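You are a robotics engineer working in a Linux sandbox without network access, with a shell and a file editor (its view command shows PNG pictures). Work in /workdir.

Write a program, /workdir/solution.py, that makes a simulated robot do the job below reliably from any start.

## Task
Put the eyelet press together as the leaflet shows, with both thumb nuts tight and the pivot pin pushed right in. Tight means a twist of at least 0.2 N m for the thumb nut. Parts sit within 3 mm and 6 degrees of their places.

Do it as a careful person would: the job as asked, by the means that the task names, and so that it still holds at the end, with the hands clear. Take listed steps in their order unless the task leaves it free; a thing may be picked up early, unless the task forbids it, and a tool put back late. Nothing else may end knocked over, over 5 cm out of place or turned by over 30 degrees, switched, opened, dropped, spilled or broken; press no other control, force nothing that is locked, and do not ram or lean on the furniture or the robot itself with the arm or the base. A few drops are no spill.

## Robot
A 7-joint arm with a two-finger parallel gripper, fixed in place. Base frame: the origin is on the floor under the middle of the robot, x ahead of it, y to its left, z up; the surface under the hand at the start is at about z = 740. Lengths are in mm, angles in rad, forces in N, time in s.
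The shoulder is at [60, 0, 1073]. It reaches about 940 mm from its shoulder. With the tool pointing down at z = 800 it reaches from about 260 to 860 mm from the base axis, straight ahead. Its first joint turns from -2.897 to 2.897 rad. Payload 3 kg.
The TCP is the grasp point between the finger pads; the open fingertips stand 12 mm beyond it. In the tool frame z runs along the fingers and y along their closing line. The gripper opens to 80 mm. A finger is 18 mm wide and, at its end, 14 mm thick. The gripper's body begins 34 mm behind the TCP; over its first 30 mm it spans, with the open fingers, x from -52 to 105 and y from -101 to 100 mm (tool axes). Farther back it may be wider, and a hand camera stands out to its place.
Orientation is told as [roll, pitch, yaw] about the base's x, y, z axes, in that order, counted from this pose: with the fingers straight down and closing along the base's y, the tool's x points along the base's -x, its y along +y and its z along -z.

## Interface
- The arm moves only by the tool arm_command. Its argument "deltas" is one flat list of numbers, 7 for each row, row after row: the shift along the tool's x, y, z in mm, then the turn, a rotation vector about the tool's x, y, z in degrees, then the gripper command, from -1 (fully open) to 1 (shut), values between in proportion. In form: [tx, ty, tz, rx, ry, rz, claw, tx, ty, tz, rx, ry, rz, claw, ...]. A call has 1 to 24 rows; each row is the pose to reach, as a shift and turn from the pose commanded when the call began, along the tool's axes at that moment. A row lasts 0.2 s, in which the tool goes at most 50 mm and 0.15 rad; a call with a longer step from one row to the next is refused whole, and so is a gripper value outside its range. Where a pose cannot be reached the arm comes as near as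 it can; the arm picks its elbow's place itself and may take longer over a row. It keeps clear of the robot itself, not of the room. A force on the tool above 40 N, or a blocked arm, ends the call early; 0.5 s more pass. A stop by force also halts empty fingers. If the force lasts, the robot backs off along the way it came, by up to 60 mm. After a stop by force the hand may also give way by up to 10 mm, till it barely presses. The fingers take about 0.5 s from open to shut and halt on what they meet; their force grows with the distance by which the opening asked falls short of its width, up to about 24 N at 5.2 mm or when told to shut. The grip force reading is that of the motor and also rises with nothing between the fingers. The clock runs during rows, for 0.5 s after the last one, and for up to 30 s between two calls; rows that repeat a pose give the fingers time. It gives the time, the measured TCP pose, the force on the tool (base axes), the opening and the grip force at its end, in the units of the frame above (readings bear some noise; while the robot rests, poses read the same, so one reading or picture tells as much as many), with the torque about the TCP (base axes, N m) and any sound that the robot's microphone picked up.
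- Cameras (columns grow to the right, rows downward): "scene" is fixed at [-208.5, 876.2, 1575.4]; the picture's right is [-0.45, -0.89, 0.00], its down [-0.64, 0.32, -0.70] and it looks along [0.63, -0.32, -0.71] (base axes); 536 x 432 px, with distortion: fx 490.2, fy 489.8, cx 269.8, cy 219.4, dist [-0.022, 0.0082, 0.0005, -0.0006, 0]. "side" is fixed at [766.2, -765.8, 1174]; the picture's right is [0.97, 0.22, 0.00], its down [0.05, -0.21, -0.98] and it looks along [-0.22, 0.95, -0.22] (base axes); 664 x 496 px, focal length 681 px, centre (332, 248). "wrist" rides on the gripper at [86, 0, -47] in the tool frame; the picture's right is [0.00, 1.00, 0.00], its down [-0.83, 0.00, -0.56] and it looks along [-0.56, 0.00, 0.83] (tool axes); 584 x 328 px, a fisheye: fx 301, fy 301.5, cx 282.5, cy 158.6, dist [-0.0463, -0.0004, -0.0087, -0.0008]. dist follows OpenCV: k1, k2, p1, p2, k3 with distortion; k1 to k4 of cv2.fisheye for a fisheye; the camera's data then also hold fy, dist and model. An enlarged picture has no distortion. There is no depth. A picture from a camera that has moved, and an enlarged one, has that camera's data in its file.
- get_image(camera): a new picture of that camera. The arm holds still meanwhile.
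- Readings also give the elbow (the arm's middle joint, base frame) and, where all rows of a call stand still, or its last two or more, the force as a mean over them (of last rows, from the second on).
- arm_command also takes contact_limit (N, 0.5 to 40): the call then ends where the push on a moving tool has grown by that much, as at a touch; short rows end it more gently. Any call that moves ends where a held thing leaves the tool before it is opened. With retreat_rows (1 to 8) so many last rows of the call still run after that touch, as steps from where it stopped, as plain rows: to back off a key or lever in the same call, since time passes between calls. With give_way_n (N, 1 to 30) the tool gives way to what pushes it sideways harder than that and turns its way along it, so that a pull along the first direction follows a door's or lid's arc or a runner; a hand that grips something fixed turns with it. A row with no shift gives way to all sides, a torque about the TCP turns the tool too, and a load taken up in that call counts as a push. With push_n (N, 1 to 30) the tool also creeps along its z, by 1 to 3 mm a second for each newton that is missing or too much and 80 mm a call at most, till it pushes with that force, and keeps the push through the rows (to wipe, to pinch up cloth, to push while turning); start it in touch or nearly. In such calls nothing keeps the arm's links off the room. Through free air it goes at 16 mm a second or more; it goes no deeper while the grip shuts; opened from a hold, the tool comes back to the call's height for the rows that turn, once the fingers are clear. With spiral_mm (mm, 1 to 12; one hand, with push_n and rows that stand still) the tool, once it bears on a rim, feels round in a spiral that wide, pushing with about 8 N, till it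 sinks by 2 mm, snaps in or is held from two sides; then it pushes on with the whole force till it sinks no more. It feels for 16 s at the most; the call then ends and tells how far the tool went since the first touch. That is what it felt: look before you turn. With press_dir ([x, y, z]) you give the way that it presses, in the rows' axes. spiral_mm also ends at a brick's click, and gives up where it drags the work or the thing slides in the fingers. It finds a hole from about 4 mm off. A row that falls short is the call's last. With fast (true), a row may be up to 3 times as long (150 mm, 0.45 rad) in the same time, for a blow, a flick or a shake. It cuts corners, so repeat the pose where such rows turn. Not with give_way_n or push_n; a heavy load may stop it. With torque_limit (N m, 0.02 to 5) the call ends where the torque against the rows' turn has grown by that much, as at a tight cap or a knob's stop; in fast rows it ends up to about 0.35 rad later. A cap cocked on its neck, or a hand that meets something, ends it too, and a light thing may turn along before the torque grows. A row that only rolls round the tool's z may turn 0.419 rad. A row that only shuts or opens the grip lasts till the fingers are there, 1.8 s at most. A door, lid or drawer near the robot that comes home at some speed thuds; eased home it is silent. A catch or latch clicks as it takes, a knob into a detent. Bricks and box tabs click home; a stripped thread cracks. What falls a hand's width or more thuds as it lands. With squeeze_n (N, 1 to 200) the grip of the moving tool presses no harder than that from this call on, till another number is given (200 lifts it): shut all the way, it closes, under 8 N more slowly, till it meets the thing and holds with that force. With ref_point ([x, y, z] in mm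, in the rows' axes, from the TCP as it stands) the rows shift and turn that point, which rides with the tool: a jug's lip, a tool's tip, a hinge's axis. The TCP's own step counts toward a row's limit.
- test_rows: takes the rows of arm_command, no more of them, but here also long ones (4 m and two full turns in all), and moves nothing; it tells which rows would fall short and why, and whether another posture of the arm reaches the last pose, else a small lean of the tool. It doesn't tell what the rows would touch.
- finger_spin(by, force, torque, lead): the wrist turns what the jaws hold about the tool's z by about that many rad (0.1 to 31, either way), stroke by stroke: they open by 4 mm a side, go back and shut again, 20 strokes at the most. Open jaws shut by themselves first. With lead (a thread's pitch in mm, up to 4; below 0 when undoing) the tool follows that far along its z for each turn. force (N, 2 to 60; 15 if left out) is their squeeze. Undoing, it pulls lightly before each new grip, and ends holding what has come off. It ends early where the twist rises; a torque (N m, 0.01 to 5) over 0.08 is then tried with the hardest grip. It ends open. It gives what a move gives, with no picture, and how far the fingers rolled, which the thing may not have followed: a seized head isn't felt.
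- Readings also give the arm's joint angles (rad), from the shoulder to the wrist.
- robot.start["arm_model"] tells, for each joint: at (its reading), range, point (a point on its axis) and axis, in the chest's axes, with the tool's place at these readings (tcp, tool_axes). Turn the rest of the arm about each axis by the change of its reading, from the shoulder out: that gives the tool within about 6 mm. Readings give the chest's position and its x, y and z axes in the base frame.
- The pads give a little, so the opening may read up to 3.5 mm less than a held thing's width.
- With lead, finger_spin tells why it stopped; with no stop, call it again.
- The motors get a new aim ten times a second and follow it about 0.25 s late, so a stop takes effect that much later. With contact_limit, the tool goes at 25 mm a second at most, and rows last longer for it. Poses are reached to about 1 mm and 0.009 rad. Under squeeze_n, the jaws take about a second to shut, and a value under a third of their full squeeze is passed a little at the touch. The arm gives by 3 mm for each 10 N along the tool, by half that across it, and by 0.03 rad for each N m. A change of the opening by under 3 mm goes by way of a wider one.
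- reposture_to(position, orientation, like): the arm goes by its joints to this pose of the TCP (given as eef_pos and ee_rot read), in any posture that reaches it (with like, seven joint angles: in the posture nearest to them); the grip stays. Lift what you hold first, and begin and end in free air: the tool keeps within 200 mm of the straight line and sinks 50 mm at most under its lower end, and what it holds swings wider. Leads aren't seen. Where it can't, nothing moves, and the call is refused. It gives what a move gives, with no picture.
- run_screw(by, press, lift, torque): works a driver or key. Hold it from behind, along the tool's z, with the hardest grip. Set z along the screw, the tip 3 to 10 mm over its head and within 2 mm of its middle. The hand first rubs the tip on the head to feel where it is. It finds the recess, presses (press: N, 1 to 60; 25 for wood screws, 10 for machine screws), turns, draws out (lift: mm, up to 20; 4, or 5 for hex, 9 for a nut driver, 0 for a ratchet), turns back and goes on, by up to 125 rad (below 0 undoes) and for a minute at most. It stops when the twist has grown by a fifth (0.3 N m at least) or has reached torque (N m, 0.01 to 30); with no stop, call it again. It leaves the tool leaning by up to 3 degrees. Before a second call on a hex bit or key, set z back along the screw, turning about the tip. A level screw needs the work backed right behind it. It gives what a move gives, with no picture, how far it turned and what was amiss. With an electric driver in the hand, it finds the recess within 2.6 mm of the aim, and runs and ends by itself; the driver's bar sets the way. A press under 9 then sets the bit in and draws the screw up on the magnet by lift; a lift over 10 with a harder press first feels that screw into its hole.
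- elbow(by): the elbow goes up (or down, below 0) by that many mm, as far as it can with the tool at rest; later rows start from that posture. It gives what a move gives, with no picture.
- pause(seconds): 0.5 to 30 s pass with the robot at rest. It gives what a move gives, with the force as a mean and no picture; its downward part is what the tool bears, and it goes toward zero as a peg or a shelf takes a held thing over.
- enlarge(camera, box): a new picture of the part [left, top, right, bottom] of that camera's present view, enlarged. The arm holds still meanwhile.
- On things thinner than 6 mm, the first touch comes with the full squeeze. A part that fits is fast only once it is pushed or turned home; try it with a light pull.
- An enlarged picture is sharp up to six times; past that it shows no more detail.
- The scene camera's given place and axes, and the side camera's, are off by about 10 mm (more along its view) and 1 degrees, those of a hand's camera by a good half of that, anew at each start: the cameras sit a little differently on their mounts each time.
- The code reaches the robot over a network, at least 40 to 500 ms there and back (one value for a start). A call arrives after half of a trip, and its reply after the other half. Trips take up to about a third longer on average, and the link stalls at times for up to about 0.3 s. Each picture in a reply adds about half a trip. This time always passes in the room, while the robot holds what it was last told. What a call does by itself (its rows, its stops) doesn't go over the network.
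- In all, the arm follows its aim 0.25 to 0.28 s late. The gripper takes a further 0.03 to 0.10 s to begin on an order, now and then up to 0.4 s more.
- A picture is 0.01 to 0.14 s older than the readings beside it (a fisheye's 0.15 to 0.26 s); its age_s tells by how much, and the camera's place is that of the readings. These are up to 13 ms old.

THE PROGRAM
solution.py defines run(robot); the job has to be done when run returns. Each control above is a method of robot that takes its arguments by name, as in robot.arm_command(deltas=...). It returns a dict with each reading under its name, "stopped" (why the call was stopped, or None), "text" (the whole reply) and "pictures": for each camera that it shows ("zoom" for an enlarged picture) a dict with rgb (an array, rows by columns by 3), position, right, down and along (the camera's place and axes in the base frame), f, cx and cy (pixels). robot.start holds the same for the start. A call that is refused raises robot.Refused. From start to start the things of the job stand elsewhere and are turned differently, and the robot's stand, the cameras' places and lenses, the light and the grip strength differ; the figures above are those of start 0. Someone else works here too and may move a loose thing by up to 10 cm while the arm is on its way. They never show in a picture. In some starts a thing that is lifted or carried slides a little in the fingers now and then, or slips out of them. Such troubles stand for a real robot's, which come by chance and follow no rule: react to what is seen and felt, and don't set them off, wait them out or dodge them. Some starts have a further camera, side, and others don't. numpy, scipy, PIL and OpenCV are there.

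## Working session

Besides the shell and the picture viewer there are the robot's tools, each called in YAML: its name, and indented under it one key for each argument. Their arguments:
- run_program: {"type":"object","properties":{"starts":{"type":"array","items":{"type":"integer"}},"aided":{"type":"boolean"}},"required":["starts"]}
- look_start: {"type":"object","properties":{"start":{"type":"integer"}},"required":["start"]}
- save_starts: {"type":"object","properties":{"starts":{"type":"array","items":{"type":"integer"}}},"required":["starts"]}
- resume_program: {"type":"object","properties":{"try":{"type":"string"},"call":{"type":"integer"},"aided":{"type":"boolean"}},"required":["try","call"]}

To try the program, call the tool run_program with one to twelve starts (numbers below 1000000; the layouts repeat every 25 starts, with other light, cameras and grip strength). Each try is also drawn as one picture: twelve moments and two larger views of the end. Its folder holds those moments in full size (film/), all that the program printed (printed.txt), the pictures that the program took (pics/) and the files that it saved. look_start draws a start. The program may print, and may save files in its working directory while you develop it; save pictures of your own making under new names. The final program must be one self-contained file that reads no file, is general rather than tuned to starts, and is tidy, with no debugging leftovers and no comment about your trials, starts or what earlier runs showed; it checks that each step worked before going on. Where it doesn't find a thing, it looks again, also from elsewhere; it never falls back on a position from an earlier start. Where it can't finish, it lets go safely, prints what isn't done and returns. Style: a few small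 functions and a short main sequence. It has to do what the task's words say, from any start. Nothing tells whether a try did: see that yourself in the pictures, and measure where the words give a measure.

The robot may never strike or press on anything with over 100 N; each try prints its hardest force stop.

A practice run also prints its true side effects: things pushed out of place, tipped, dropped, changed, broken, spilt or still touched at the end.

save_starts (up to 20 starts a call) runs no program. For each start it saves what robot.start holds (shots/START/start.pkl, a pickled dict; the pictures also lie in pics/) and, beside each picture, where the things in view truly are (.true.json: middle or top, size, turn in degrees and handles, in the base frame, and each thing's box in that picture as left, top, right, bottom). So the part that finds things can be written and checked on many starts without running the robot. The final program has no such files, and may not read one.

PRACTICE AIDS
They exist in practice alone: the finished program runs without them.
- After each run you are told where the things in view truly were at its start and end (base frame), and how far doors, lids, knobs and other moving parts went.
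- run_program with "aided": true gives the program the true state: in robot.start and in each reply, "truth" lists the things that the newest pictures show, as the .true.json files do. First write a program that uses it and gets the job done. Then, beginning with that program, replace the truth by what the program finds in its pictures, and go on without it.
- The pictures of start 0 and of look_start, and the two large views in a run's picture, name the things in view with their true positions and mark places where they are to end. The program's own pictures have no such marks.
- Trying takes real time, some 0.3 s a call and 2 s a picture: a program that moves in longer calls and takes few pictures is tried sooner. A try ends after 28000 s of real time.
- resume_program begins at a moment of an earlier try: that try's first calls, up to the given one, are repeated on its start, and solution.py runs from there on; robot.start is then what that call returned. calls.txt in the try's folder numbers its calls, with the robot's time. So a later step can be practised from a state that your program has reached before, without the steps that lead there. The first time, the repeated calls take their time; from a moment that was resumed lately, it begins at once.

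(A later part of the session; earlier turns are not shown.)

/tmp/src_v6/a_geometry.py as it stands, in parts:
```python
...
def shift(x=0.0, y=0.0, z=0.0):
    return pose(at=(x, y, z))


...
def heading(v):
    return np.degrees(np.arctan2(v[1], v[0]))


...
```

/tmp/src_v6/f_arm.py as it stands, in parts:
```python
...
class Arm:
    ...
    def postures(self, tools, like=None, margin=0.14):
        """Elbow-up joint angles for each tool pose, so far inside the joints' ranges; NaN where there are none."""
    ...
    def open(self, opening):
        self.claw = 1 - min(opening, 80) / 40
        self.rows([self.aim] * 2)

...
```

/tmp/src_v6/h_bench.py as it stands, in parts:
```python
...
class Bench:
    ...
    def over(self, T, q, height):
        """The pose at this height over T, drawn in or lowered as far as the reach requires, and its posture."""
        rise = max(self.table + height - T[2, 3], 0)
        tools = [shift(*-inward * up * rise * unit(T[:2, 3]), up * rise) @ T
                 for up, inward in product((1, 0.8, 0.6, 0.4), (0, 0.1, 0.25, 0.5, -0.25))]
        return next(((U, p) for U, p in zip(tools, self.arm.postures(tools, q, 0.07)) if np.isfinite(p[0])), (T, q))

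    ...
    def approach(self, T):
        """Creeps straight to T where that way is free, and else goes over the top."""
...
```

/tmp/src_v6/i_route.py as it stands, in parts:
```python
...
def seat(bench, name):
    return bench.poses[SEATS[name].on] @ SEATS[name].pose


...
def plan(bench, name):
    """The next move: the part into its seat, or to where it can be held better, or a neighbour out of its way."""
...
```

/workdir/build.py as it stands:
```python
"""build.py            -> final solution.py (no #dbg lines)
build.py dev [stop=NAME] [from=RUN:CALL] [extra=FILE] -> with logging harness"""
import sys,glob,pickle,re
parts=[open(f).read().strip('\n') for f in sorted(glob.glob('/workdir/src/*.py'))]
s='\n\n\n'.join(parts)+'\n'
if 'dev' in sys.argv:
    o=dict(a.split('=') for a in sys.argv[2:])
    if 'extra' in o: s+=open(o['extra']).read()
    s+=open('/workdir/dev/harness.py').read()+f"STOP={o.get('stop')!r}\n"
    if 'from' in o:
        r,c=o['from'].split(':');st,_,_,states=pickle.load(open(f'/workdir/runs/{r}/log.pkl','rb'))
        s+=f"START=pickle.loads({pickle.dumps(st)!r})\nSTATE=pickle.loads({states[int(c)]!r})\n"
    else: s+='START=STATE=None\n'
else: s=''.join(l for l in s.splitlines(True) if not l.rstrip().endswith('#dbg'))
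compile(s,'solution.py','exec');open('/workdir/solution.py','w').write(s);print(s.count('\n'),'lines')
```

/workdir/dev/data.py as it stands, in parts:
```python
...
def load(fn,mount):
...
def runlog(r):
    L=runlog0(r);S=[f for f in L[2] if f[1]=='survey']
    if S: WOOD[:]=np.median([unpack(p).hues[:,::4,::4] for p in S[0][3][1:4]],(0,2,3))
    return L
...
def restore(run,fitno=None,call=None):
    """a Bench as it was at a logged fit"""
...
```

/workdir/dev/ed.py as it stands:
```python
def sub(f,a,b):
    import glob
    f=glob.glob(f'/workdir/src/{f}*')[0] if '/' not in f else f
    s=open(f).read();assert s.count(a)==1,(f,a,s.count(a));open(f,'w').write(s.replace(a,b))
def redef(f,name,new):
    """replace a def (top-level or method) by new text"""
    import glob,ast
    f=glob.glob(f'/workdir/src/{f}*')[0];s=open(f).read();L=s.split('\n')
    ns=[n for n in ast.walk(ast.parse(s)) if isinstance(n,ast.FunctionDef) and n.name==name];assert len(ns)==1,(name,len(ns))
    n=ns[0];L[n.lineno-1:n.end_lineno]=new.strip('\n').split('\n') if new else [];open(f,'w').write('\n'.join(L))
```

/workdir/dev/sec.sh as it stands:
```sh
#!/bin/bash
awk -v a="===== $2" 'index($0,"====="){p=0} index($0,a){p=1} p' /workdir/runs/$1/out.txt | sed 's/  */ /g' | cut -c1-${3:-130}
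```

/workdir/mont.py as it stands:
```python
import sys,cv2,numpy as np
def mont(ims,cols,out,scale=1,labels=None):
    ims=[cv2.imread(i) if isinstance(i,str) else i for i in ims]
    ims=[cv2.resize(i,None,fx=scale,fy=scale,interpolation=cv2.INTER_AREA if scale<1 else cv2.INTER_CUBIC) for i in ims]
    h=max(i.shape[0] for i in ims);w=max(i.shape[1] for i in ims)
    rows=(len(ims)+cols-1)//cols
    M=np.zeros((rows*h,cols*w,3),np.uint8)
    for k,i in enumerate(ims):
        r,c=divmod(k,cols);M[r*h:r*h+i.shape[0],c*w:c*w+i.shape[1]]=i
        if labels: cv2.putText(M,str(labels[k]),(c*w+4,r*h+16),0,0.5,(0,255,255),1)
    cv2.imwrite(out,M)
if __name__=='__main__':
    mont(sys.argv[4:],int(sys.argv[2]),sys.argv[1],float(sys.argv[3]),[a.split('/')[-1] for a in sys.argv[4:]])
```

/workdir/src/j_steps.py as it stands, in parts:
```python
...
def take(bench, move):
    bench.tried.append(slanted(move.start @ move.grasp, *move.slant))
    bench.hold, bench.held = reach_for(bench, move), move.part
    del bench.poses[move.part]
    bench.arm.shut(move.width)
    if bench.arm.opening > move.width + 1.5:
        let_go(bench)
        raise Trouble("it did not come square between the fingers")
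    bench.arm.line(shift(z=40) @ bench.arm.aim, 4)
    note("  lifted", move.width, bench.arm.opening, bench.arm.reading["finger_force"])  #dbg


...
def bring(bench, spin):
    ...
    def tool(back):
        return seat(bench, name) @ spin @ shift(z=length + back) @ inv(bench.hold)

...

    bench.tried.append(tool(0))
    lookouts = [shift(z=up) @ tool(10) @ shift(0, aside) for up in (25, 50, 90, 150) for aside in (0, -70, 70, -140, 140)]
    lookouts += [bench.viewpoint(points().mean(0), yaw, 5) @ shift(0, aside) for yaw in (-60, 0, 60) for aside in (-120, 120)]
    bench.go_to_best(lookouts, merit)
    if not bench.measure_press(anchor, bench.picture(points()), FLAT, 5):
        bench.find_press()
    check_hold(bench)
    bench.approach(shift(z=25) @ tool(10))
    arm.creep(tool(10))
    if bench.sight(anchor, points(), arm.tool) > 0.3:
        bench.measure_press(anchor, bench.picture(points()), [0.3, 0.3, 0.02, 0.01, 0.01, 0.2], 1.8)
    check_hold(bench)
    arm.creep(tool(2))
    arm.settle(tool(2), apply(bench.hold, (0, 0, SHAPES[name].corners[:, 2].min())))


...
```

```bash
cd /workdir && sh dev/sec.sh 021_start76 column 150 | head -60; sh dev/sec.sh 021_start81 column 170 | head -70; cat dev/tr.py
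```

```text
147 292s ===== column real 625
153 300s [21] locate column score 0.47 moved [0.09 0.31 0.01] [-0. 0. 0.03]
153 300s plan column table cost 1.73 5.34 9.62 slant (-20, 0) 10.0 34 at [ 0. 0. 50.] z [ 0. 0. -1.] x [-1. 0. 0.]
156 336s [22] last column score 0.57 moved [-0.46 -1.02 -0.02] [-0.01 -0.01 -0.1 ]
162 347s down [ 0.65 -0.38 0.15]
165 352s TROUBLE column it did not come square between the fingers
173 364s [23] locate column score 0.51 moved [-0.55 -0.32 -4.78] [ 17.56 26.04 -177.17]
173 364s plan column table cost 2.06 5.63 9.62 slant (20, 0) 10.0 34 at [ 0. 0. 52.] z [ 0. 0. -1.] x [ 1. -0. 0.]
176 399s [24] last column score 0.57 moved [-0.25 0.02 0.05] [ 0. 0. -0.11]
183 411s down [-0.52 -1.41 0.43]
186 416s TROUBLE column it did not come square between the fingers
194 430s [25] locate column score 0.49 moved [-0.78 -1.81 -4.28] [-16.41 11.35 0.06]
194 430s plan column table cost 2.22 6.39 9.95 slant (-20, 0) 10.0 34 at [ 3.08 0. 55.46] z [-0.34 0. -0.94] x [ 0.94 -0. -0.34]
197 468s [26] last column score 0.57 moved [-0.18 0.01 0.07] [-0.01 -0.02 -0.08]
202 478s down [-0.23 0.76 0.09]
205 483s TROUBLE column it did not come square between the fingers
213 496s [27] locate column score 0.66 moved [-0.24 -2.91 -4.25] [-15.29 9.92 -4.15]
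213 496s plan column table cost 1.78 7.74 9.95 slant (20, 0) 10.0 34 at [ 1.71 0. 51.7 ] z [-0.34 0. -0.94] x [-0.94 0. 0.34]
216 531s [28] last column score 0.51 moved [-1.26 -0.37 0.03] [-0.03 0.02 0.01]
220 540s down [-0.2 -0.4 0.08]
223 545s TROUBLE column it did not come square between the fingers
231 556s [29] locate column score 0.65 moved [ 1.62 -1.76 -5.16] [-16.5 8.7 0.24]
231 556s plan column table cost 1.78 8.57 10.35 slant (-20, 0) 10.0 34 at [-2.5 0. 51.33] z [ 0.5 0. -0.87] x [-0.87 0. -0.5 ]
234 586s [30] last column score 0.53 moved [-0.08 -0.31 0.09] [-0.01 -0.02 0.09]
240 597s down [ 0. 0.99 -0.45]
242 601s lifted 34 33.7 24.9
243 601s [31] hold column score 0.38 moved [-0.84 -0.05 -0.31] [-0.03 0.01 -0.25]
248 621s [32] hold column score 0.4 moved [-0.02 -0.01 0.06] [0.05 0. 0.01]
254 631s set down [0.99 0.24 2.61]
264 650s [33] locate column score 0.55 moved [-0.82 -1.54 -2.64] [ 0.21 -0.28 -0. ]
264 650s plan column seat cost 2.47 0.0 2.15 slant (0, 0) 6.0 34 at [ 0. 0. 54.] z [ 0. 0. -1.] x [-1. 0. 0.]
267 666s [34] last column score 0.58 moved [-0.05 0.28 -0.01] [ 0.02 -0.01 -0.32]
274 678s down [-0.04 -0.96 -1.19]
276 682s lifted 34 33.8 25.4
280 688s [35] press base score 0.33 moved [0.35 0.66 0. ] [ 0. -0. -0.01]
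281 688s [36] hold column score 0.51 moved [-0.1 0.19 0.08] [-0.47 -0.11 0.11]
284 696s [37] hold column score 0.53 moved [ 0.07 0.11 -0.02] [-0.3 -0.04 -0.05]
289 702s sink [-0.38 -0.05 91.96] [ 0.35 -0.22 -4.6 ] 0.07
290 708s sink [-0.28 -0.18 52.86] [-0.07 0.63 -4.1 ] 0.13
291 713s sink [-0.04 -0.24 12.86] [ 0.28 0.42 -4.2 ] 0.07
292 716s sink [ 0.06 0.06 -0.04] [-1.13 -0.14 0.5 ] 0.25
293 718s sink [ 0.06 0.01 -0.04] [ 0.49 -0.07 0. ] 0.21
303 732s [38] seated column score 0.49 moved [-0.09 -0.33 -0.86] [ 0.14 -0.18 0.49]
134 294s ===== column real 610
141 304s [18] locate column score 0.42 moved [ 0.6 0.21 -0.07] [-0. -0. -0.]
141 304s plan column seat cost 5.05 0.44 2.57 slant (0, 0) 6.0 34 at [-27.76 0. 57.34] z [ 0.34 0. -0.94] x [-0.94 0. -0.34]
144 316s [19] last column score 0.57 moved [-0.2 0.21 -0.07] [ 0.01 -0.02 0.14]
149 326s down [ 0.45 -0.18 -0.72]
151 330s lifted 34 34.2 29.1
152 332s TROUBLE column it is not in the fingers
159 341s [20] locate column score 0.2 moved [-37.42 -6.87 -1.39] [ 0.19 0.47 -46.08]
165 357s search column [(0.7, 494, 636, 739), (0.7, 494, 636, 739), (0.29, 489, 638, 739), (0.22, 498, 648, 739), (0.22, 519, 638, 770), (0.2, 465, 648, 766), (0.18, 522,
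168 368s [21] identify column score 0.57 at [494.26 636.25 766.9 ]
174 375s [22] locate column score 0.56 moved [ 0.63 -0.07 -0.05] [0. 0. 0.26]
174 375s plan column seat cost 2.47 0.0 2.15 slant (0, 0) 6.0 34 at [ 0. 0. 54.] z [ 0. 0. -1.] x [-1. 0. 0.]
177 384s [23] last column score 0.61 moved [0.11 0.59 0.05] [ 0.01 -0. -0.21]
184 396s down [0.17 0.45 0.96]
186 400s lifted 34 33.8 28.2
187 402s TROUBLE column it is not in the fingers
194 413s [24] locate column score 0.18 moved [-44.54 25.18 -12.1 ] [-115.34 47.03 126.23]
200 429s search column [(0.55, 461, 620, 755), (0.53, 411, 643, 756), (0.26, 416, 652, 756), (0.21, 422, 638, 757), (0.21, 405, 599, 788), (0.18, 431, 647, 780), (0.16, 4
203 436s [25] identify column score 0.57 at [437.05 632.04 755.24]
209 443s [26] locate column score 0.58 moved [ 0.01 -0.29 0.25] [ 0.29 -0.25 -0.18]
209 443s plan column table cost 5.7 0.01 41.4 slant (0, 0) 6.0 55 at [-34. 11. 27.5] z [-0. -1. 0.] x [ 1. -0. 0.]
212 481s [27] last column score 0.4 moved [ 0.27 -0.07 0.05] [ 0. 0. -0.07]
215 489s down [-0.76 -0.22 -0.58]
217 493s lifted 55 54.8 28.7
218 493s [28] hold column score 0.49 moved [-0.05 -0.02 -0.86] [-0.01 -0.32 0. ]
219 495s TROUBLE column it is not in the fingers
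227 505s [29] locate column score 0.58 moved [10.32 -5.71 -1.17] [ 0.15 -0.27 -40.65]
227 505s plan column table cost 5.84 3.0 27.21 slant (0, 0) 6.0 55 at [36.5 12.33 27.5 ] z [-0.5 -0.87 0. ] x [-0.87 0.5 -0. ]
230 545s [30] last column score 0.55 moved [-0.42 -0.05 0.08] [-0. 0. 0.12]
234 554s down [0.46 0.18 1.49]
236 558s lifted 55 55.2 28.4
237 558s [31] hold column score 0.5 moved [ 0.25 -0.18 -0.1 ] [ 0.03 0.08 -0.36]
243 575s [32] hold column score 0.48 moved [-0.1 0.19 -0.22] [-0.07 -0.85 0.32]
246 583s set down [ 0.64 -0.98 -0.44]
257 602s [33] locate column score 0.65 moved [ 1.66 -2.37 -1.85] [ 4.18 2.34 -0.2 ]
257 602s plan column seat cost 4.17 1.32 2.19 slant (0, 0) 6.0 34 at [-27.83 0. 50.21] z [ 0.77 0. -0.64] x [ 0.64 -0. 0.77]
260 612s [34] last column score 0.41 moved [-0.68 -0.31 0.1 ] [ 0.01 -0.01 -0.09]
267 624s down [ 0.35 -0.24 -0.56]
269 629s lifted 34 33.7 29.0
273 639s [35] press base score 0.44 moved [-0.44 0.38 0.02] [ 0. -0.01 0.02]
274 639s [36] hold column score 0.46 moved [-0.31 -0.01 -0.88] [-0.01 0.05 0.08]
278 650s [37] hold column score 0.47 moved [ 0.09 -0.02 -0.32] [ 0.03 0.04 -0.02]
283 657s sink [-0.06 0.28 91.21] [-0.41 0.18 -5. ] 0.21
284 663s sink [ 0.15 0.42 57.21] [ 0.2 -0.74 -5. ] 0.21
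285 668s sink [-0.45 0.21 23.98] [-1. -1.32 -4.3 ] 0.17
286 673s sink [-0.38 0.31 -0.74] [ 0.28 -0.67 0.1 ] 0.3
287 675s sink [-0.38 0.31 -0.74] [-0.52 0.48 0.4 ] 0.3
297 691s [38] seated column score 0.47 moved [ 0.36 0.25 -0.94] [-0.23 0.36 -0.04]
"""tr.py RUN part [a-b] : true resting poses of a part"""
import pickle,numpy as np,sys
st,log,fits,states=pickle.load(open(f'/workdir/runs/{sys.argv[1]}/log.pkl','rb'))
a,b=map(int,sys.argv[3].split('-')) if len(sys.argv)>3 else (0,9999)
last=None;prev=None
for i,(n,k,r) in enumerate(log):
    ts=[t for t in r.get('truth') or [] if sys.argv[2] in t['name']]
    if not ts or 'eef_pos' not in r or not a<=i+1<=b: continue
    t=ts[0];held=r['finger_force']>3 and r['grip_width']>3 and np.linalg.norm(np.subtract(t['centre'],r['eef_pos']))<90
    v=np.r_[t['centre'],t['yaw'],t['tilt']]
    if len(sys.argv)>3 or (not held and (last is None or np.abs(v-last).max()>2.5)):
        print(i+1,n[:3],v.astype(int),'tcp',np.round(r['eef_pos']).astype(int),r['grip_width'],*(('| before',prev) if len(sys.argv)<4 else (np.round(r['wrist_force']),)));last=v
    prev=np.round(r['eef_pos']).astype(int)
```

```bash
cd /workdir && python dev/tr.py 021_start81 column 149-153; python dev/tr.py 021_start81 column 184-188; python dev/tr.py 021_start81 column 215-220; python - <<'EOF'
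import pickle
st,log,fits,states=pickle.load(open('/workdir/runs/021_start81/log.pkl','rb'))
for i in (151,186,218):
    n,k,r=log[i];print(i+1,n,len(k.get('deltas',[]))//7,[round(x) for x in k['deltas'][-7:]],r['text'][:700].replace('\n',' | '));print()
st,log,fits,states=pickle.load(open('/workdir/runs/021_start76/log.pkl','rb'))
for i in (162,183,202,220,240,241):
    n,k,r=log[i];print(i+1,n,len(k.get('deltas',[]))//7,r['grip_width'],r['finger_force'],r['wrist_force'])
EOF
cat dev/slips.py; python dev/slips.py 01[5-9]; python dev/slips.py 021
```

```text
149 arm [566 660 767  28   0] tcp [541 647 797] 45.8 [ 0. -0. -1.]
150 arm [566 660 768  28   0] tcp [541 647 797] 34.2 [ 1. -0. -0.]
151 arm [566 660 807  28   0] tcp [541 647 837] 34.2 [ 0. -0. -5.]
152 arm [495 636 767  72   0] tcp [542 647 950] 0.0 [ 0. -1.  2.]
153 arm [495 636 767  72   0] tcp [542 647 947] 79.5 [ 0.  0. -1.]
184 arm [495 636 767  72   0] tcp [494 636 792] 45.7 [-1.  0.  0.]
185 arm [494 636 768  72   0] tcp [494 636 792] 33.8 [-0. -1.  1.]
186 arm [495 636 808  72   0] tcp [495 637 833] 33.8 [ 0. -0. -3.]
187 arm [437 631 757  65  90] tcp [495 636 959] 0.2 [-1. -0.  0.]
188 arm [437 631 757  65  90] tcp [495 636 959] 80.2 [-0.  0. -0.]
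215 arm [437 631 757  65  90] tcp [452 663 767] 66.8 [ 1. -0.  0.]
216 arm [437 631 757  65  90] tcp [452 663 767] 54.8 [1. 1. 1.]
217 arm [437 631 795  65  90] tcp [452 663 806] 54.8 [-1. -1. -4.]
219 arm [447 626 757  24  90] tcp [451 663 907] 0.0 [-0. -0.  1.]
220 arm [447 626 757  24  90] tcp [451 664 929] 0.0 [0. 0. 0.]
152 arm_command 10 [-62, 0, -171, 0, 0, 0, 1] time_s: 331.9 | eef_pos: [541.7, 646.8, 949.7] | ee_rot: [0.003, -0.358, 0.48] | wrist_force: [0.3, -0.6, 1.7] | wrist_torque: [-0.02, 0.02, 0.02] | grip_width: 0.0 | finger_force: 22.7 | joint angles: [0.949, 0.798, 0.003, 1.286, -0.234, 0.749, 0.618] | elbow: [222.4, 230.1, 1233.6] | joints allow a turn about the tool's z of: [1.745, -4.538] | chest position: [-0.3, -0.1, 1072.9] | chest axes: [[1.0, 0.0, 0.0002], [0.0, 1.0, 0.0002], [-0.0002, -0.0002, 1.0]] | stopped in row 8: the held thing left the tool; the commanded pose is now the measured one

187 arm_command 7 [0, 0, -127, 0, 0, 0, 1] time_s: 402.4 | eef_pos: [494.7, 635.9, 959.3] | ee_rot: [0.0, 0.0, 1.251] | wrist_force: [-1.0, -0.4, 0.0] | wrist_torque: [0.01, -0.01, 0.03] | grip_width: 0.2 | finger_force: 22.9 | joint angles: [0.958, 0.857, 0.021, 1.056, -0.016, 1.229, -0.274] | elbow: [225.6, 240.4, 1219.1] | joints allow a turn about the tool's z of: [2.443, -3.491] | chest position: [-0.1, 0.1, 1072.9] | chest axes: [[1.0, 0.0, 0.0], [0.0, 1.0, 0.0], [0.0, 0.0, 1.0]] | stopped in row 7: the held thing left the tool; the commanded pose is now the measured one

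219 arm_command 8 [1, 1, -153, 0, 0, 0, 1] time_s: 495.1 | eef_pos: [451.3, 663.4, 907.2] | ee_rot: [0.009, 0.002, 1.131] | wrist_force: [-0.2, -0.2, 1.0] | wrist_torque: [0.02, -0.04, -0.02] | grip_width: 0.0 | finger_force: 21.9 | joint angles: [1.002, 0.911, 0.054, 1.096, -0.037, 1.138, -0.08] | elbow: [219.4, 256.3, 1204.1] | joints allow a turn about the tool's z of: [2.269, -3.84] | chest position: [-0.3, -0.2, 1072.9] | chest axes: [[1.0, 0.0, 0.0002], [0.0, 1.0, 0.0003], [-0.0002, -0.0003, 1.0]] | stopped in row 7: the held thing left the tool; the commanded pose is now the measured one

163 arm_command 3 37.3 24.5 [-1.0, -0.8, 3.6]
184 arm_command 3 37.4 24.9 [-0.9, -1.2, 3.7]
203 arm_command 3 36.9 25.2 [-0.8, -1.5, 3.3]
221 arm_command 3 37.0 24.3 [-0.8, -0.4, 5.7]
241 arm_command 3 35.0 25.1 [-0.9, -2.3, 6.3]
242 arm_command 11 33.7 24.9 [0.8, -0.3, -4.1]
import pickle,glob,numpy as np,re,sys
for f in sorted(glob.glob(f'/workdir/runs/{sys.argv[1]}*/out.txt')):
    L=open(f).read().split('\n');log=None
    for i,l in enumerate(L):
        if 'not in the fingers' in l:
            if log is None: log=pickle.load(open(f.replace('out.txt','log.pkl'),'rb'))[1]
            c=int(l.split()[0]);p=[x for x in L[:i] if '  down' in x][-1];c0=int(p.split()[0])
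            r=log[c-1][2];q=[x[2] for x in log[:c-1] if 'eef_pos' in x[2]][-1]
            print(f.split('/')[-2],l.split('TROUBLE')[1][:8],'calls since down',c-c0,'t',int(r['time_s']-log[c0-1][2]['time_s']),log[c-1][0][:5],'z',int(q['eef_pos'][2]),'->',int(r['eef_pos'][2]),'dxy',int(np.linalg.norm(np.subtract(r['eef_pos'],log[c0-1][2]['eef_pos'])[:2])),'w',log[c0][2].get('grip_width'),(r['stopped'] or '')[:40], r.get('sound',''))
021_start75  nut 2 i calls since down 3 t 5 arm_c z 799 -> 807 dxy 0 w 24.4 stopped in row 2: the held thing left th 
021_start80  gauge i calls since down 3 t 6 arm_c z 821 -> 960 dxy 0 w 27.6  
021_start81  column  calls since down 3 t 6 arm_c z 836 -> 949 dxy 0 w 34.2 stopped in row 8: the held thing left th 
021_start81  column  calls since down 3 t 6 arm_c z 833 -> 959 dxy 0 w 33.8 stopped in row 7: the held thing left th 
021_start81  column  calls since down 4 t 6 arm_c z 805 -> 907 dxy 1 w 54.8 stopped in row 7: the held thing left th Traceback (most recent call last):
  File "/workdir/dev/slips.py", line 7, in <module>
    c=int(l.split()[0]);p=[x for x in L[:i] if '  down' in x][-1];c0=int(p.split()[0])
ValueError: invalid literal for int() with base 10: 'raise'
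```

```bash
cd /workdir && sh dev/sec.sh 021_start81 ram 170 | head -70; sh dev/sec.sh 021_start82 lever 150 | head -30;  sh dev/sec.sh 021_start82 ram 150 | head -30
```

```text
650 1321s ===== ram real 2124
657 1331s [69] locate ram score 0.6 moved [-1.05 -0.24 1.76] [ 1.21 -0.59 0.33]
657 1331s plan ram table cost 4.2 1.61 18.68 slant (0, 0) 6.0 26.0 at [ 4.7 0. 11.71] z [-0.94 0. -0.34] x [-0.34 0. 0.94]
662 1356s [70] last ram score 0.53 moved [0.42 0.42 0. ] [-0. 0. -0.04]
669 1368s down [ 0.9 -0.08 -0.91]
671 1372s lifted 26.0 24.7 29.0
672 1372s [71] hold ram score 0.46 moved [-0.26 -0.11 -0.6 ] [ 0.04 -0.02 0.1 ]
678 1389s [72] hold ram score 0.58 moved [ 0.06 -0.06 -0.17] [ 0.02 -0.01 0.06]
684 1400s set down [-0.05 -0.81 1.5 ]
695 1418s [73] locate ram score 0.58 moved [-3.55 1.61 -0.44] [-0.21 -0.05 3.46]
695 1418s plan ram seat cost 5.09 6.61 1.86 slant (0, 0) 6.0 26.0 at [-4.5 0. 14.79] z [ 0.5 0. -0.87] x [-0.87 0. -0.5 ]
701 1440s [74] last ram score 0.53 moved [ 0.22 0.89 -0.01] [ 0. -0. 0.03]
707 1451s down [0.13 0.17 0.14]
709 1455s lifted 26.0 24.4 28.7
713 1467s [75] press head score 0.46 moved [ 0.17 0.2 -0.02] [-0.01 0. 0.29]
714 1467s [76] hold ram score 0.56 moved [-0.13 -0.16 -0.07] [ 0.14 0.02 -0.27]
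714 1467s TROUBLE ram it is out of reach
715 1467s [77] hold ram score 0.57 moved [-0.05 -0. 0.04] [ 0.01 0.02 -0.07]
721 1487s [78] hold ram score 0.44 moved [-1.28 0.05 2.76] [-0.06 0.02 0.07]
724 1495s set down [ 0.72 0.27 -0.1 ]
735 1511s [79] locate ram score 0.55 moved [ -2.45 -6.07 -10.62] [-17.48 9.89 -1. ]
735 1511s plan ram seat cost 5.09 6.86 2.21 slant (0, 0) 6.0 26.0 at [-4.5 0. 14.79] z [ 0.5 0. -0.87] x [-0.87 0. -0.5 ]
740 1539s [80] last ram score 0.52 moved [ 0.12 0.54 -0.01] [ 0. -0. 0.01]
747 1551s down [0.43 0.14 0.84]
749 1555s lifted 26.0 24.4 29.1
753 1565s [81] press head score 0.42 moved [ 0.24 -0.11 -0. ] [-0. 0. -0.38]
754 1565s [82] hold ram score 0.6 moved [-0.25 -0.26 -0.33] [ 0.23 -0.07 -0.33]
757 1573s [83] press head score 0.43 moved [-0. -0.24 0. ] [-0. 0. 0.13]
758 1573s [84] hold ram score 0.63 moved [ 0.01 -0.03 -0.05] [ 0.03 -0.04 -0.08]
762 1579s sink [-0.02 -0.54 55.08] [-0.05 0.86 -1.2 ] 0.18
763 1584s sink [ 0.21 -0.28 14.88] [-0.02 -0.14 -1.3 ] 0.28
764 1588s sink [0.1 0.16 0.78] [ 0.53 -0.34 2.9 ] 0.18
765 1589s sink [0.02 0.1 0.78] [1.39 0.35 1.9 ] 0.18
775 1608s [85] seated ram score 0.64 moved [ 0.31 0.26 -0.02] [0.04 0. 0.04]
576 1121s ===== lever real 1774
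582 1131s [61] locate lever score 0.35 moved [-0.01 0.14 0. ] [-0. 0. -0.09]
582 1131s plan lever seat cost 2.13 0.0 0.0 slant (0, 0) 6.0 20.9 at [ 19.14 0. 116.7 ] z [-0. 0. -1.] x [-1. 0. 0.]
585 1147s [62] last lever score 0.42 moved [ 0.08 -0.34 0.02] [0. 0. 0.03]
591 1158s down [0.1 0.41 0.07]
593 1162s lifted 20.9 20.5 22.0
597 1169s [63] press head score 0.47 moved [1.2 0.03 0. ] [ 0. 0. -0.07]
598 1169s [64] hold lever score 0.4 moved [ 0.38 -0.1 -0.17] [-0.03 0.16 -0.27]
601 1177s [65] press head score 0.28 moved [0.01 0.1 0. ] [-0. -0. 0.09]
602 1177s [66] hold lever score 0.47 moved [ 0.2 -0.04 -0.36] [0.04 0.11 0.03]
605 1182s sink [-0.68 0.38 22.43] [ 0.61 -0.53 -0.7 ] 0.28
606 1184s sink [-0.26 0.32 12.03] [-0.25 0.12 -0.6 ] 0.32
607 1187s sink [ 0.03 0.5 -0.33] [ 1.21 -0.74 3.3 ] 0.19
608 1189s sink [ 0.07 0.34 -0.31] [0.4 0.04 2.5 ] 0.21
617 1201s [67] seated lever score 0.57 moved [-0.27 0.02 0.03] [ 0. -0.05 -0.16]
530 1024s ===== ram real 1642
537 1034s [54] locate ram score 0.49 moved [-0.25 0.82 0.02] [0.5 0.57 0.87]
537 1034s plan ram seat cost 4.84 1.67 2.33 slant (0, 0) 6.0 26.0 at [-2.3 0. 14.93] z [ 0.77 0. -0.64] x [-0.64 0. -0.77]
541 1052s [55] last ram score 0.48 moved [-0.4 1.16 -0.01] [0. 0. 0.16]
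545 1061s down [-0.35 0.05 0.56]
547 1065s lifted 26.0 25.0 21.8
552 1075s [56] press head score 0.41 moved [-2.03 -0.02 -0.01] [0. 0. 0.11]
553 1075s [57] hold ram score 0.47 moved [-0.27 0.1 0.05] [-0.04 -0.05 0.09]
556 1082s [58] press head score 0.25 moved [ 0.19 0.35 -0. ] [ 0. -0. -0.07]
557 1082s [59] hold ram score 0.5 moved [-0.13 0.03 0.08] [-0.01 -0.03 0.02]
563 1090s sink [ 0.21 0.66 57.38] [-0.26 -0.73 -2.2 ] 0.32
564 1096s sink [ 1.05 0.09 24.58] [-0.14 -0.79 -0.5 ] 0.32
565 1101s sink [ 1.03 -0.24 0.28] [0.34 0.23 2.3 ] 0.32
566 1103s sink [ 1.07 -0.34 0.28] [-0.1 1.13 3. ] 0.32
576 1121s [60] seated ram score 0.61 moved [ 0.79 0.04 -0.04] [ 0.41 0.37 -0.03]
```

```bash
cd /workdir && for r in runs/021_*; do echo $r $(grep -E "twist 0.(22|4) " $r/out.txt | awk '{print $4":"$5"/"$NF}' | tr '\n' ' '); done; ls runs/021_start81 | grep -v "^v" ; cat runs/021_start81/printed.txt
```

```text
runs/021_start75 0.22:10.71/-0.12 0.4:23.77/-0.1 0.22:6.07/-0.09 0.4:7.39/0.05
runs/021_start76 0.22:28.79/0.08 0.4:70.22/-0.06 0.22:16.32/-0.13 0.4:69.26/0.16
runs/021_start77 0.22:8.19/0.03 0.4:13.69/-0.17 0.22:7.75/-0.17 0.4:19.27/-0.23
runs/021_start78 0.22:9.8/-0.12 0.4:22.34/-0.09 0.22:30.46/-0.15 0.4:69.93/-0.05
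runs/021_start79 0.22:6.69/-0.16 0.4:12.59/0.02 0.22:3.69/-0.1 0.4:5.87/-0.03
runs/021_start80 0.22:6.64/-0.12 0.4:14.21/-0.18 0.22:10.11/-0.17 0.4:20.02/0.04
runs/021_start81 0.22:5.71/0.06 0.4:10.58/-0.16 0.22:5.63/-0.02 0.4:70.03/0.03
runs/021_start82 0.22:10.94/-0.09 0.4:69.32/0.13 0.22:20.7/-0.13 0.4:69.57/0.15
runs/021_start83 0.22:14.1/-0.12 0.4:69.16/0.2 0.22:12.15/-0.18 0.4:69.67/0.17
runs/021_start84 0.22:28.91/-0.19 0.4:69.7/-0.01 0.22:6.08/-0.06 0.4:69.73/0.06
runs/021_start85 0.22:8.28/0.03 0.4:70.04/-0.02 0.22:18.46/-0.09 0.4:69.57/0.18
runs/021_start86 0.22:6.75/-0.07 0.4:41.81/-0.15 0.22:4.39/0.0 0.4:69.93/-0.01
calls.txt
film
film.png
log.pkl
out.txt
pics
printed.txt
s004_scene.jpg
solution.py
column: it is not in the fingers
column: it is not in the fingers
column: it is not in the fingers
ram: it is out of reach
```

```bash
cd /workdir && sh dev/sec.sh 021_start84 "nut 1" 170 | tail -32; python - <<'EOF'
import pickle
st,log,fits,states=pickle.load(open('/workdir/runs/021_start84/log.pkl','rb'))
for i,(n,k,r) in enumerate(log):
    if k.get('torque_limit',0)>0.15: print(i+1,k['torque_limit'],r['wrist_torque'],r['wrist_force'],r['finger_force'],r['grip_width'],r['stopped'],[ (t['yaw'],t['centre'][2]) for t in r['truth'] if 'nut' in t['name']],[ (t['yaw'],t['centre'][2]) for t in log[i-1][2]['truth'] if 'nut' in t['name']])
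print([t for t in log[-2][2]['truth'] if 'nut' in t['name']])
EOF
cat dev/nut.py | head -30
```

```text
262 519s [33] press base score 0.55 moved [ 0.15 -0.47 -0.03] [-0.01 0.01 0.03]
263 519s [34] hold nut 1 score 0.6 moved [-0.16 0.06 -0.38] [-0.07 -0.03 -0.01]
266 523s [35] hold nut 1 score 0.6 moved [ 0.06 0.05 -0.08] [-0.07 -0.03 -0. ]
270 529s sink [-0.23 0.12 8.1 ] [-1.15 -0.37 -2.4 ] 0.14
271 532s sink [-0.23 0.1 8.1 ] [-0.68 -0.61 4.1 ] 0.17
281 546s [36] seated nut 1 score 0.69 moved [0.27 0.79 7.63] [-0.01 0.19 -0.07]
284 549s [37] last nut 1 score 0.63 moved [-0.35 -0.36 0.01] [ 0. -0. 4.34]
291 562s down [ 0.03 1.01 -0.13]
294 567s twist 0.12 108.21 [-1.7 -1.7 2.3] 25.7 0.01
297 573s twist 0.12 108.09 [ 1.2 -0.8 0.8] 25.8 -0.01
300 579s twist 0.12 108.09 [-1.7 -1.3 -0.3] 25.6 0.03
303 585s twist 0.12 107.81 [-1.4 -0.4 0.1] 25.4 0.03
306 591s twist 0.12 107.92 [-1.2 -0.6 -0.1] 25.9 0.02
309 597s twist 0.12 107.92 [ 2. 3.4 -0.2] 25.5 -0.02
312 603s twist 0.12 107.92 [1.4 1.6 0.5] 25.8 -0.02
315 609s twist 0.12 108.32 [ 0.9 -3.7 2.1] 25.6 0.0
318 615s twist 0.12 108.09 [-0.3 1.4 -0.6] 25.6 -0.01
321 621s twist 0.12 107.98 [-0.7 0.6 0.3] 25.6 -0.03
324 627s twist 0.12 107.92 [-0.7 0.8 0.4] 25.7 -0.02
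327 633s twist 0.12 108.21 [ 3.3 -1.4 0. ] 25.9 -0.02
330 639s twist 0.12 108.03 [ 0.1 -0.8 3.2] 25.9 0.02
333 645s twist 0.12 108.15 [0.2 1.5 0.4] 25.7 -0.01
336 651s twist 0.12 107.92 [-0.7 0.4 -0.4] 26.0 -0.05
339 657s twist 0.12 108.32 [ 2.2 -2.1 1.4] 25.6 -0.02
342 663s twist 0.12 108.21 [-3.7 1.6 0.9] 25.5 0.0
345 669s twist 0.12 108.03 [-1.8 -2.2 0. ] 25.7 0.03
348 675s twist 0.12 107.92 [ 0. -0.8 -0.6] 25.6 -0.02
351 681s twist 0.12 107.98 [ 0.4 -0.5 1.6] 25.0 -0.06
354 686s twist 0.12 21.23 [ 1.2 0.5 -0.3] 24.5 0.08
357 693s twist 0.22 28.91 [ 2.2 -0.7 -0.7] 24.4 -0.19
360 703s twist 0.4 69.7 [-1.5 -0.4 2.1] 24.6 -0.01
370 717s [38] seated nut 1 score 0.66 moved [0.3 0.8 0.34] [-0.36 -0.04 -0.06]
357 0.22000000000000003 [0.01, 0.01, -0.19] [1.4, -0.4, -1.2] 21.3 24.4 stopped in row 11: the torque grew by the amount asked; the commanded pose is now the measured one [(-148.0, 853.0), (-78.0, 752.0)] [(-141.0, 853.0), (-78.0, 752.0)]
360 0.4 [0.1, 0.01, -0.01] [-1.6, -0.8, 2.3] 20.7 24.6 None [(-157.0, 853.0), (-78.0, 752.0)] [(-148.0, 853.0), (-78.0, 752.0)]
482 0.22000000000000003 [-0.06, -0.12, -0.06] [-0.5, 0.0, -0.5] 20.4 24.3 stopped in row 3: the torque grew by the amount asked; the commanded pose is now the measured one [(-158.0, 853.0), (-88.0, 853.0)] [(-158.0, 853.0), (-81.0, 853.0)]
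485 0.4 [-0.03, 0.02, 0.06] [-1.9, 2.8, 0.9] 21.2 25.4 None [(-158.0, 853.0), (-96.0, 853.0)] [(-158.0, 853.0), (-88.0, 853.0)]
[{'name': 'thumb nut', 'centre': [631.0, -38.0, 853.0], 'size': [26.0, 25.0, 16.0], 'yaw': -158.0, 'tilt': 0, 'foot_top_z': [845.0, 861.0]}, {'name': 'thumb nut', 'centre': [577.0, -45.0, 853.0], 'size': [26.0, 25.0, 16.0], 'yaw': -96.0, 'tilt': 0, 'foot_top_z': [845.0, 861.0]}]
import pickle,numpy as np,sys
st,log,fits,states=pickle.load(open(f'runs/{sys.argv[1]}/log.pkl','rb'))
for rg in sys.argv[2:]:
  a,b=map(int,rg.split('-'));out=[]
  for i in range(a-1,min(b,len(log))):
    n,k,r=log[i]
    if n!='arm_command' or r['finger_force']<3: continue
    t=min([t for t in r['truth'] if t['name']=='thumb nut'],key=lambda t:np.linalg.norm(np.subtract(t['centre'],r['eef_pos'])))
    out.append(f"{i+1}: h{np.degrees(r['ee_rot'][2]):.0f} n{t['yaw']:.0f} T{r['wrist_torque'][2]:.2f}")
  print(' | '.join(out))
```

```bash
cd /workdir && cat > dev/nut2.py <<'EOF'
import pickle,glob,sys,numpy as np
for f in sorted(glob.glob(f'/workdir/runs/{sys.argv[1]}*/log.pkl')):
    st,log,fits,states=pickle.load(open(f,'rb'));out=[]
    def yaw(i):
        r=log[i][2];return min([t for t in r['truth'] if t['name']=='thumb nut'],key=lambda t:np.linalg.norm(np.subtract(t['centre'],r['eef_pos'])))['yaw']
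    for i,(n,k,r) in enumerate(log):
        if k.get('torque_limit',0)>0.3:
            d=lambda j:int((yaw(j-1)-yaw(j)+180)%360-180)
            out.append(f"F{r['finger_force']:.0f} .12:{d(i-6)} .22:{d(i-3)}{'' if log[i-3][2]['stopped'] else 'SLIP'} .4:{d(i)}{'' if r['stopped'] else 'slip'}")
    print(f.split('/')[-2],' | '.join(out))
EOF
python dev/nut2.py 021; python dev/nut2.py 019; python dev/nut2.py 018
```

```text
021_start75 F33 .12:8 .22:3 .4:12 | F33 .12:23 .22:6 .4:8
021_start76 F25 .12:23 .22:6 .4:9slip | F25 .12:13 .22:4 .4:7slip
021_start77 F40 .12:104 .22:9 .4:8 | F40 .12:8 .22:1 .4:10
021_start78 F30 .12:6 .22:4 .4:11 | F30 .12:22 .22:7 .4:7slip
021_start79 F43 .12:107 .22:7 .4:14 | F43 .12:29 .22:5 .4:6
021_start80 F38 .12:105 .22:7 .4:9 | F38 .12:7 .22:4 .4:9
021_start81 F29 .12:106 .22:7 .4:8 | F29 .12:26 .22:6 .4:7slip
021_start82 F22 .12:6 .22:5 .4:10slip | F22 .12:16 .22:5 .4:8slip
021_start83 F23 .12:9 .22:5 .4:10slip | F22 .12:8 .22:3 .4:10slip
021_start84 F21 .12:14 .22:7 .4:9slip | F21 .12:105 .22:7 .4:8slip
021_start85 F25 .12:102 .22:8 .4:8slip | F26 .12:13 .22:5 .4:9slip
021_start86 F28 .12:22 .22:8 .4:11 | F28 .12:29 .22:6 .4:7slip
019_start25 F32 .12:26 .22:7 .4:12 | F32 .12:13 .22:7 .4:6
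019_start26 F32 .12:107 .22:6 .4:11 | F33 .12:11 .22:5 .4:9
019_start34 F39 .12:106 .22:6 .4:7 | F39 .12:20 .22:5 .4:10
019_start35 F21 .12:100 .22:12 .4:4slip | F22 .12:-2 .22:7 .4:8slip
019_start36 F41 .12:93 .22:9 .4:8 | F41 .12:107 .22:8 .4:9
019_start40 
019_start43 
019_start48 F43 .12:100 .22:7 .4:11 | F44 .12:-5 .22:14 .4:10
019_start49 F23 .12:16 .22:7 .4:11 | F23 .12:26 .22:7 .4:4slip
019_start52 F42 .12:106 .22:9 .4:9 | F42 .12:21 .22:6 .4:11
019_start63 
019_start66 F45 .12:97 .22:7 .4:13 | F45 .12:27 .22:6 .4:11
018_start27 F22 .12:105 .22:10 .4:10 | F22 .12:24 .22:6 .4:5slip
018_start29 F35 .12:16 .22:6 .4:11 | F36 .12:30 .22:7 .4:9
018_start30 F43 .12:105 .22:7 .4:15 | F42 .12:26 .22:6 .4:9
018_start31 F30 .12:108 .22:9 .4:6 | F30 .12:5 .22:4 .4:9
018_start33 F31 .12:11 .22:9 .4:8 | F31 .12:108 .22:8 .4:10
018_start38 F44 .12:104 .22:11 .4:7 | F44 .12:12 .22:5 .4:10
018_start41 
018_start42 F28 .12:23 .22:6 .4:10 | F28 .12:11 .22:5 .4:8
018_start44 F38 .12:13 .22:5 .4:11 | F38 .12:11 .22:6 .4:8
018_start45 F23 .12:20 .22:7 .4:10slip | F23 .12:5 .22:4 .4:10slip
018_start46 F35 .12:22 .22:7 .4:9 | F35 .12:107 .22:7 .4:9
018_start47 F24 .12:22 .22:7 .4:8slip | F24 .12:107 .22:7 .4:8slip
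```

```bash
cd /workdir && export OMP_NUM_THREADS=1 && cat > /tmp/x.py <<'EOF'
exec(open('/workdir/dev/data.py').read())
b=restore('021_start81',73,695)
note=lambda *a:print(*a)
m=plan(b,'ram')
print(heading(m.goal[:,0]))
st,log,fits,states=runlog('021_start81')
f=fits[76];hold=inv(f[3][0]['tool'])@f[5];b.poses=dict(f[7])
for z in (0,35,65,73,75,85,100,110,125,150):
    T=seat(b,'ram')@m.goal@shift(z=z)@inv(hold)
    print(z,T[:3,3],T[:3,2],b.arm.postures([T],None,0.07)[0])
print(b.arm.limits)
print(log[712][2]['joint angles'] if 'joint angles' in log[712][2] else log[711][2]['joint angles'])
EOF
python /tmp/x.py
```

```text
plan ram seat cost 5.087927395857376 6.606721075292812 1.8576179989379789 slant (0, 0) 6.0 26.0 at [-4.5   0.   14.79] z [ 0.5   0.   -0.87] x [-0.87  0.   -0.5 ]
-14.999999999999996
0 [517.46 506.   880.54] [-0.4  -0.3  -0.87] [ 0.81  1.08  0.    0.82  0.08  1.76 -2.97]
35 [517.45 506.04 915.54] [-0.4  -0.3  -0.87] [ 0.81  1.05  0.    0.78  0.09  1.83 -2.96]
65 [517.44 506.08 945.54] [-0.4  -0.3  -0.87] [ 0.81  1.05  0.    0.71  0.09  1.9  -2.96]
73 [517.44 506.09 953.54] [-0.4  -0.3  -0.87] [ 0.81  1.05  0.    0.69  0.09  1.92 -2.96]
75 [517.44 506.09 955.54] [-0.4  -0.3  -0.87] [ 0.81  1.05  0.    0.68  0.09  1.93 -2.96]
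85 [517.43 506.11 965.54] [-0.4  -0.3  -0.87] [ 0.81  1.06  0.    0.63  0.09  1.96 -2.95]
100 [517.43 506.13 980.54] [-0.4  -0.3  -0.87] [nan nan nan nan nan nan nan]
110 [517.42 506.14 990.54] [-0.4  -0.3  -0.87] [nan nan nan nan nan nan nan]
125 [ 517.42  506.16 1005.54] [-0.4  -0.3  -0.87] [nan nan nan nan nan nan nan]
150 [ 517.41  506.19 1030.54] [-0.4  -0.3  -0.87] [nan nan nan nan nan nan nan]
[[-2.86 -1.73 -2.86  0.1  -2.86 -0.58 -3.65]
 [ 2.86  1.73  2.86  3.04  2.86  3.12  2.08]]
[0.702, 0.958, 0.04, 0.78, 0.017, 1.92, -3.037]
```

```bash
cd /workdir && cat dev/moves.py; for p in 016 017 018 019 020 021; do python dev/moves.py $p 2>&1 | cut -c1-200 | head -24; done
```

```text
import pickle,sys,numpy as np,glob
for fn in sorted(f for a in sys.argv[1:] for f in glob.glob(f'/workdir/runs/{a}/log.pkl')):
    st,log,fits,_=pickle.load(open(fn,'rb'));last={};out=[]
    for k,l in enumerate([(0,0,st)]+log):
        for t in l[2].get('truth') or []:
            n,c=t['name'],np.array(t['centre'])
            if n=='thumb nut':
                near=[m for m in last if m.startswith(n) and np.linalg.norm(last[m][0]-c)<4]
                n=near[0] if near else n+str(k)+str(c[0])
                if not near and c[2]<770: out.append(f'nut@{k}{c.astype(int)}')
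            if n in last and np.linalg.norm(c-last[n][0])>5 and abs(c[2]-last[n][0][2])<12: out.append(f'{n} calls {last[n][1]}-{k} by {(c-last[n][0]).astype(int)}')
            last[n]=c,k
    print(fn.split('/')[-2],'; '.join(out))
```

```bash
cd /workdir && cat > dev/moves2.py <<'EOF'
import pickle,sys,numpy as np,glob
for fn in sorted(f for a in sys.argv[1:] for f in glob.glob(f'/workdir/runs/{a}*/log.pkl')):
    L=pickle.load(open(fn,'rb'));st,log=L[:2];prev=None;out=[]
    for k,l in enumerate([(0,0,st)]+log):
        r=l[2]
        if not r.get('truth') or 'eef_pos' not in r: continue
        if prev is not None and r['grip_width']>70 and prev['grip_width']>70:
            for t in r['truth']:
                same=[p for p in prev['truth'] if p['name']==t['name']]
                if len(same)!=sum(p['name']==t['name'] for p in r['truth']): continue
                p=min(same,key=lambda p:np.linalg.norm(np.subtract(p['centre'],t['centre'])));d=np.subtract(t['centre'],p['centre'])
                if np.linalg.norm(d)>12: out.append(f"{t['name']}@{k} by {d.astype(int)} turn {t['yaw']-p['yaw']:.0f} tcp dist {np.linalg.norm(np.subtract(r['eef_pos'],p['centre'])):.0f}")
        prev=r
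    if out: print(fn.split('/')[-2],'; '.join(out[:4]))
EOF
python dev/moves2.py 015 016 017 018 019 020 021 2>&1 | cut -c1-260
```

```text
015_start3 thumb nut@199 by [17 40  0] turn -4 tcp dist 82; thumb nut@200 by [ 7 15  0] turn -1 tcp dist 93
019_start25 column block@307 by [-82  29  -6] turn 10 tcp dist 89
019_start40 lower die@46 by [-53  -4  -4] turn 11 tcp dist 89; lower die@48 by [-40  -3   0] turn 0 tcp dist 188
019_start63 edge gauge@198 by [ 39 -78   0] turn 4 tcp dist 105
021_start86 thumb nut@239 by [-46  29   0] turn -191 tcp dist 134
```

```bash
cd /workdir && cat > /tmp/e.py <<'EOF'
exec(open('/workdir/dev/ed.py').read())
sub('j','if bench.arm.opening > move.width + 1.5:','if bench.arm.opening > move.width + 1.5 + abs(sum(move.slant)) / 3:')
sub('j','    bench.approach(shift(z=25) @ tool(10))\n','    bench.approach(bench.over(tool(10), None, tool(10)[2, 3] + 25 - bench.table)[0])\n')
EOF
python /tmp/e.py && python build.py dev extra=dev/chaos.py
```

```text
1674 lines
```

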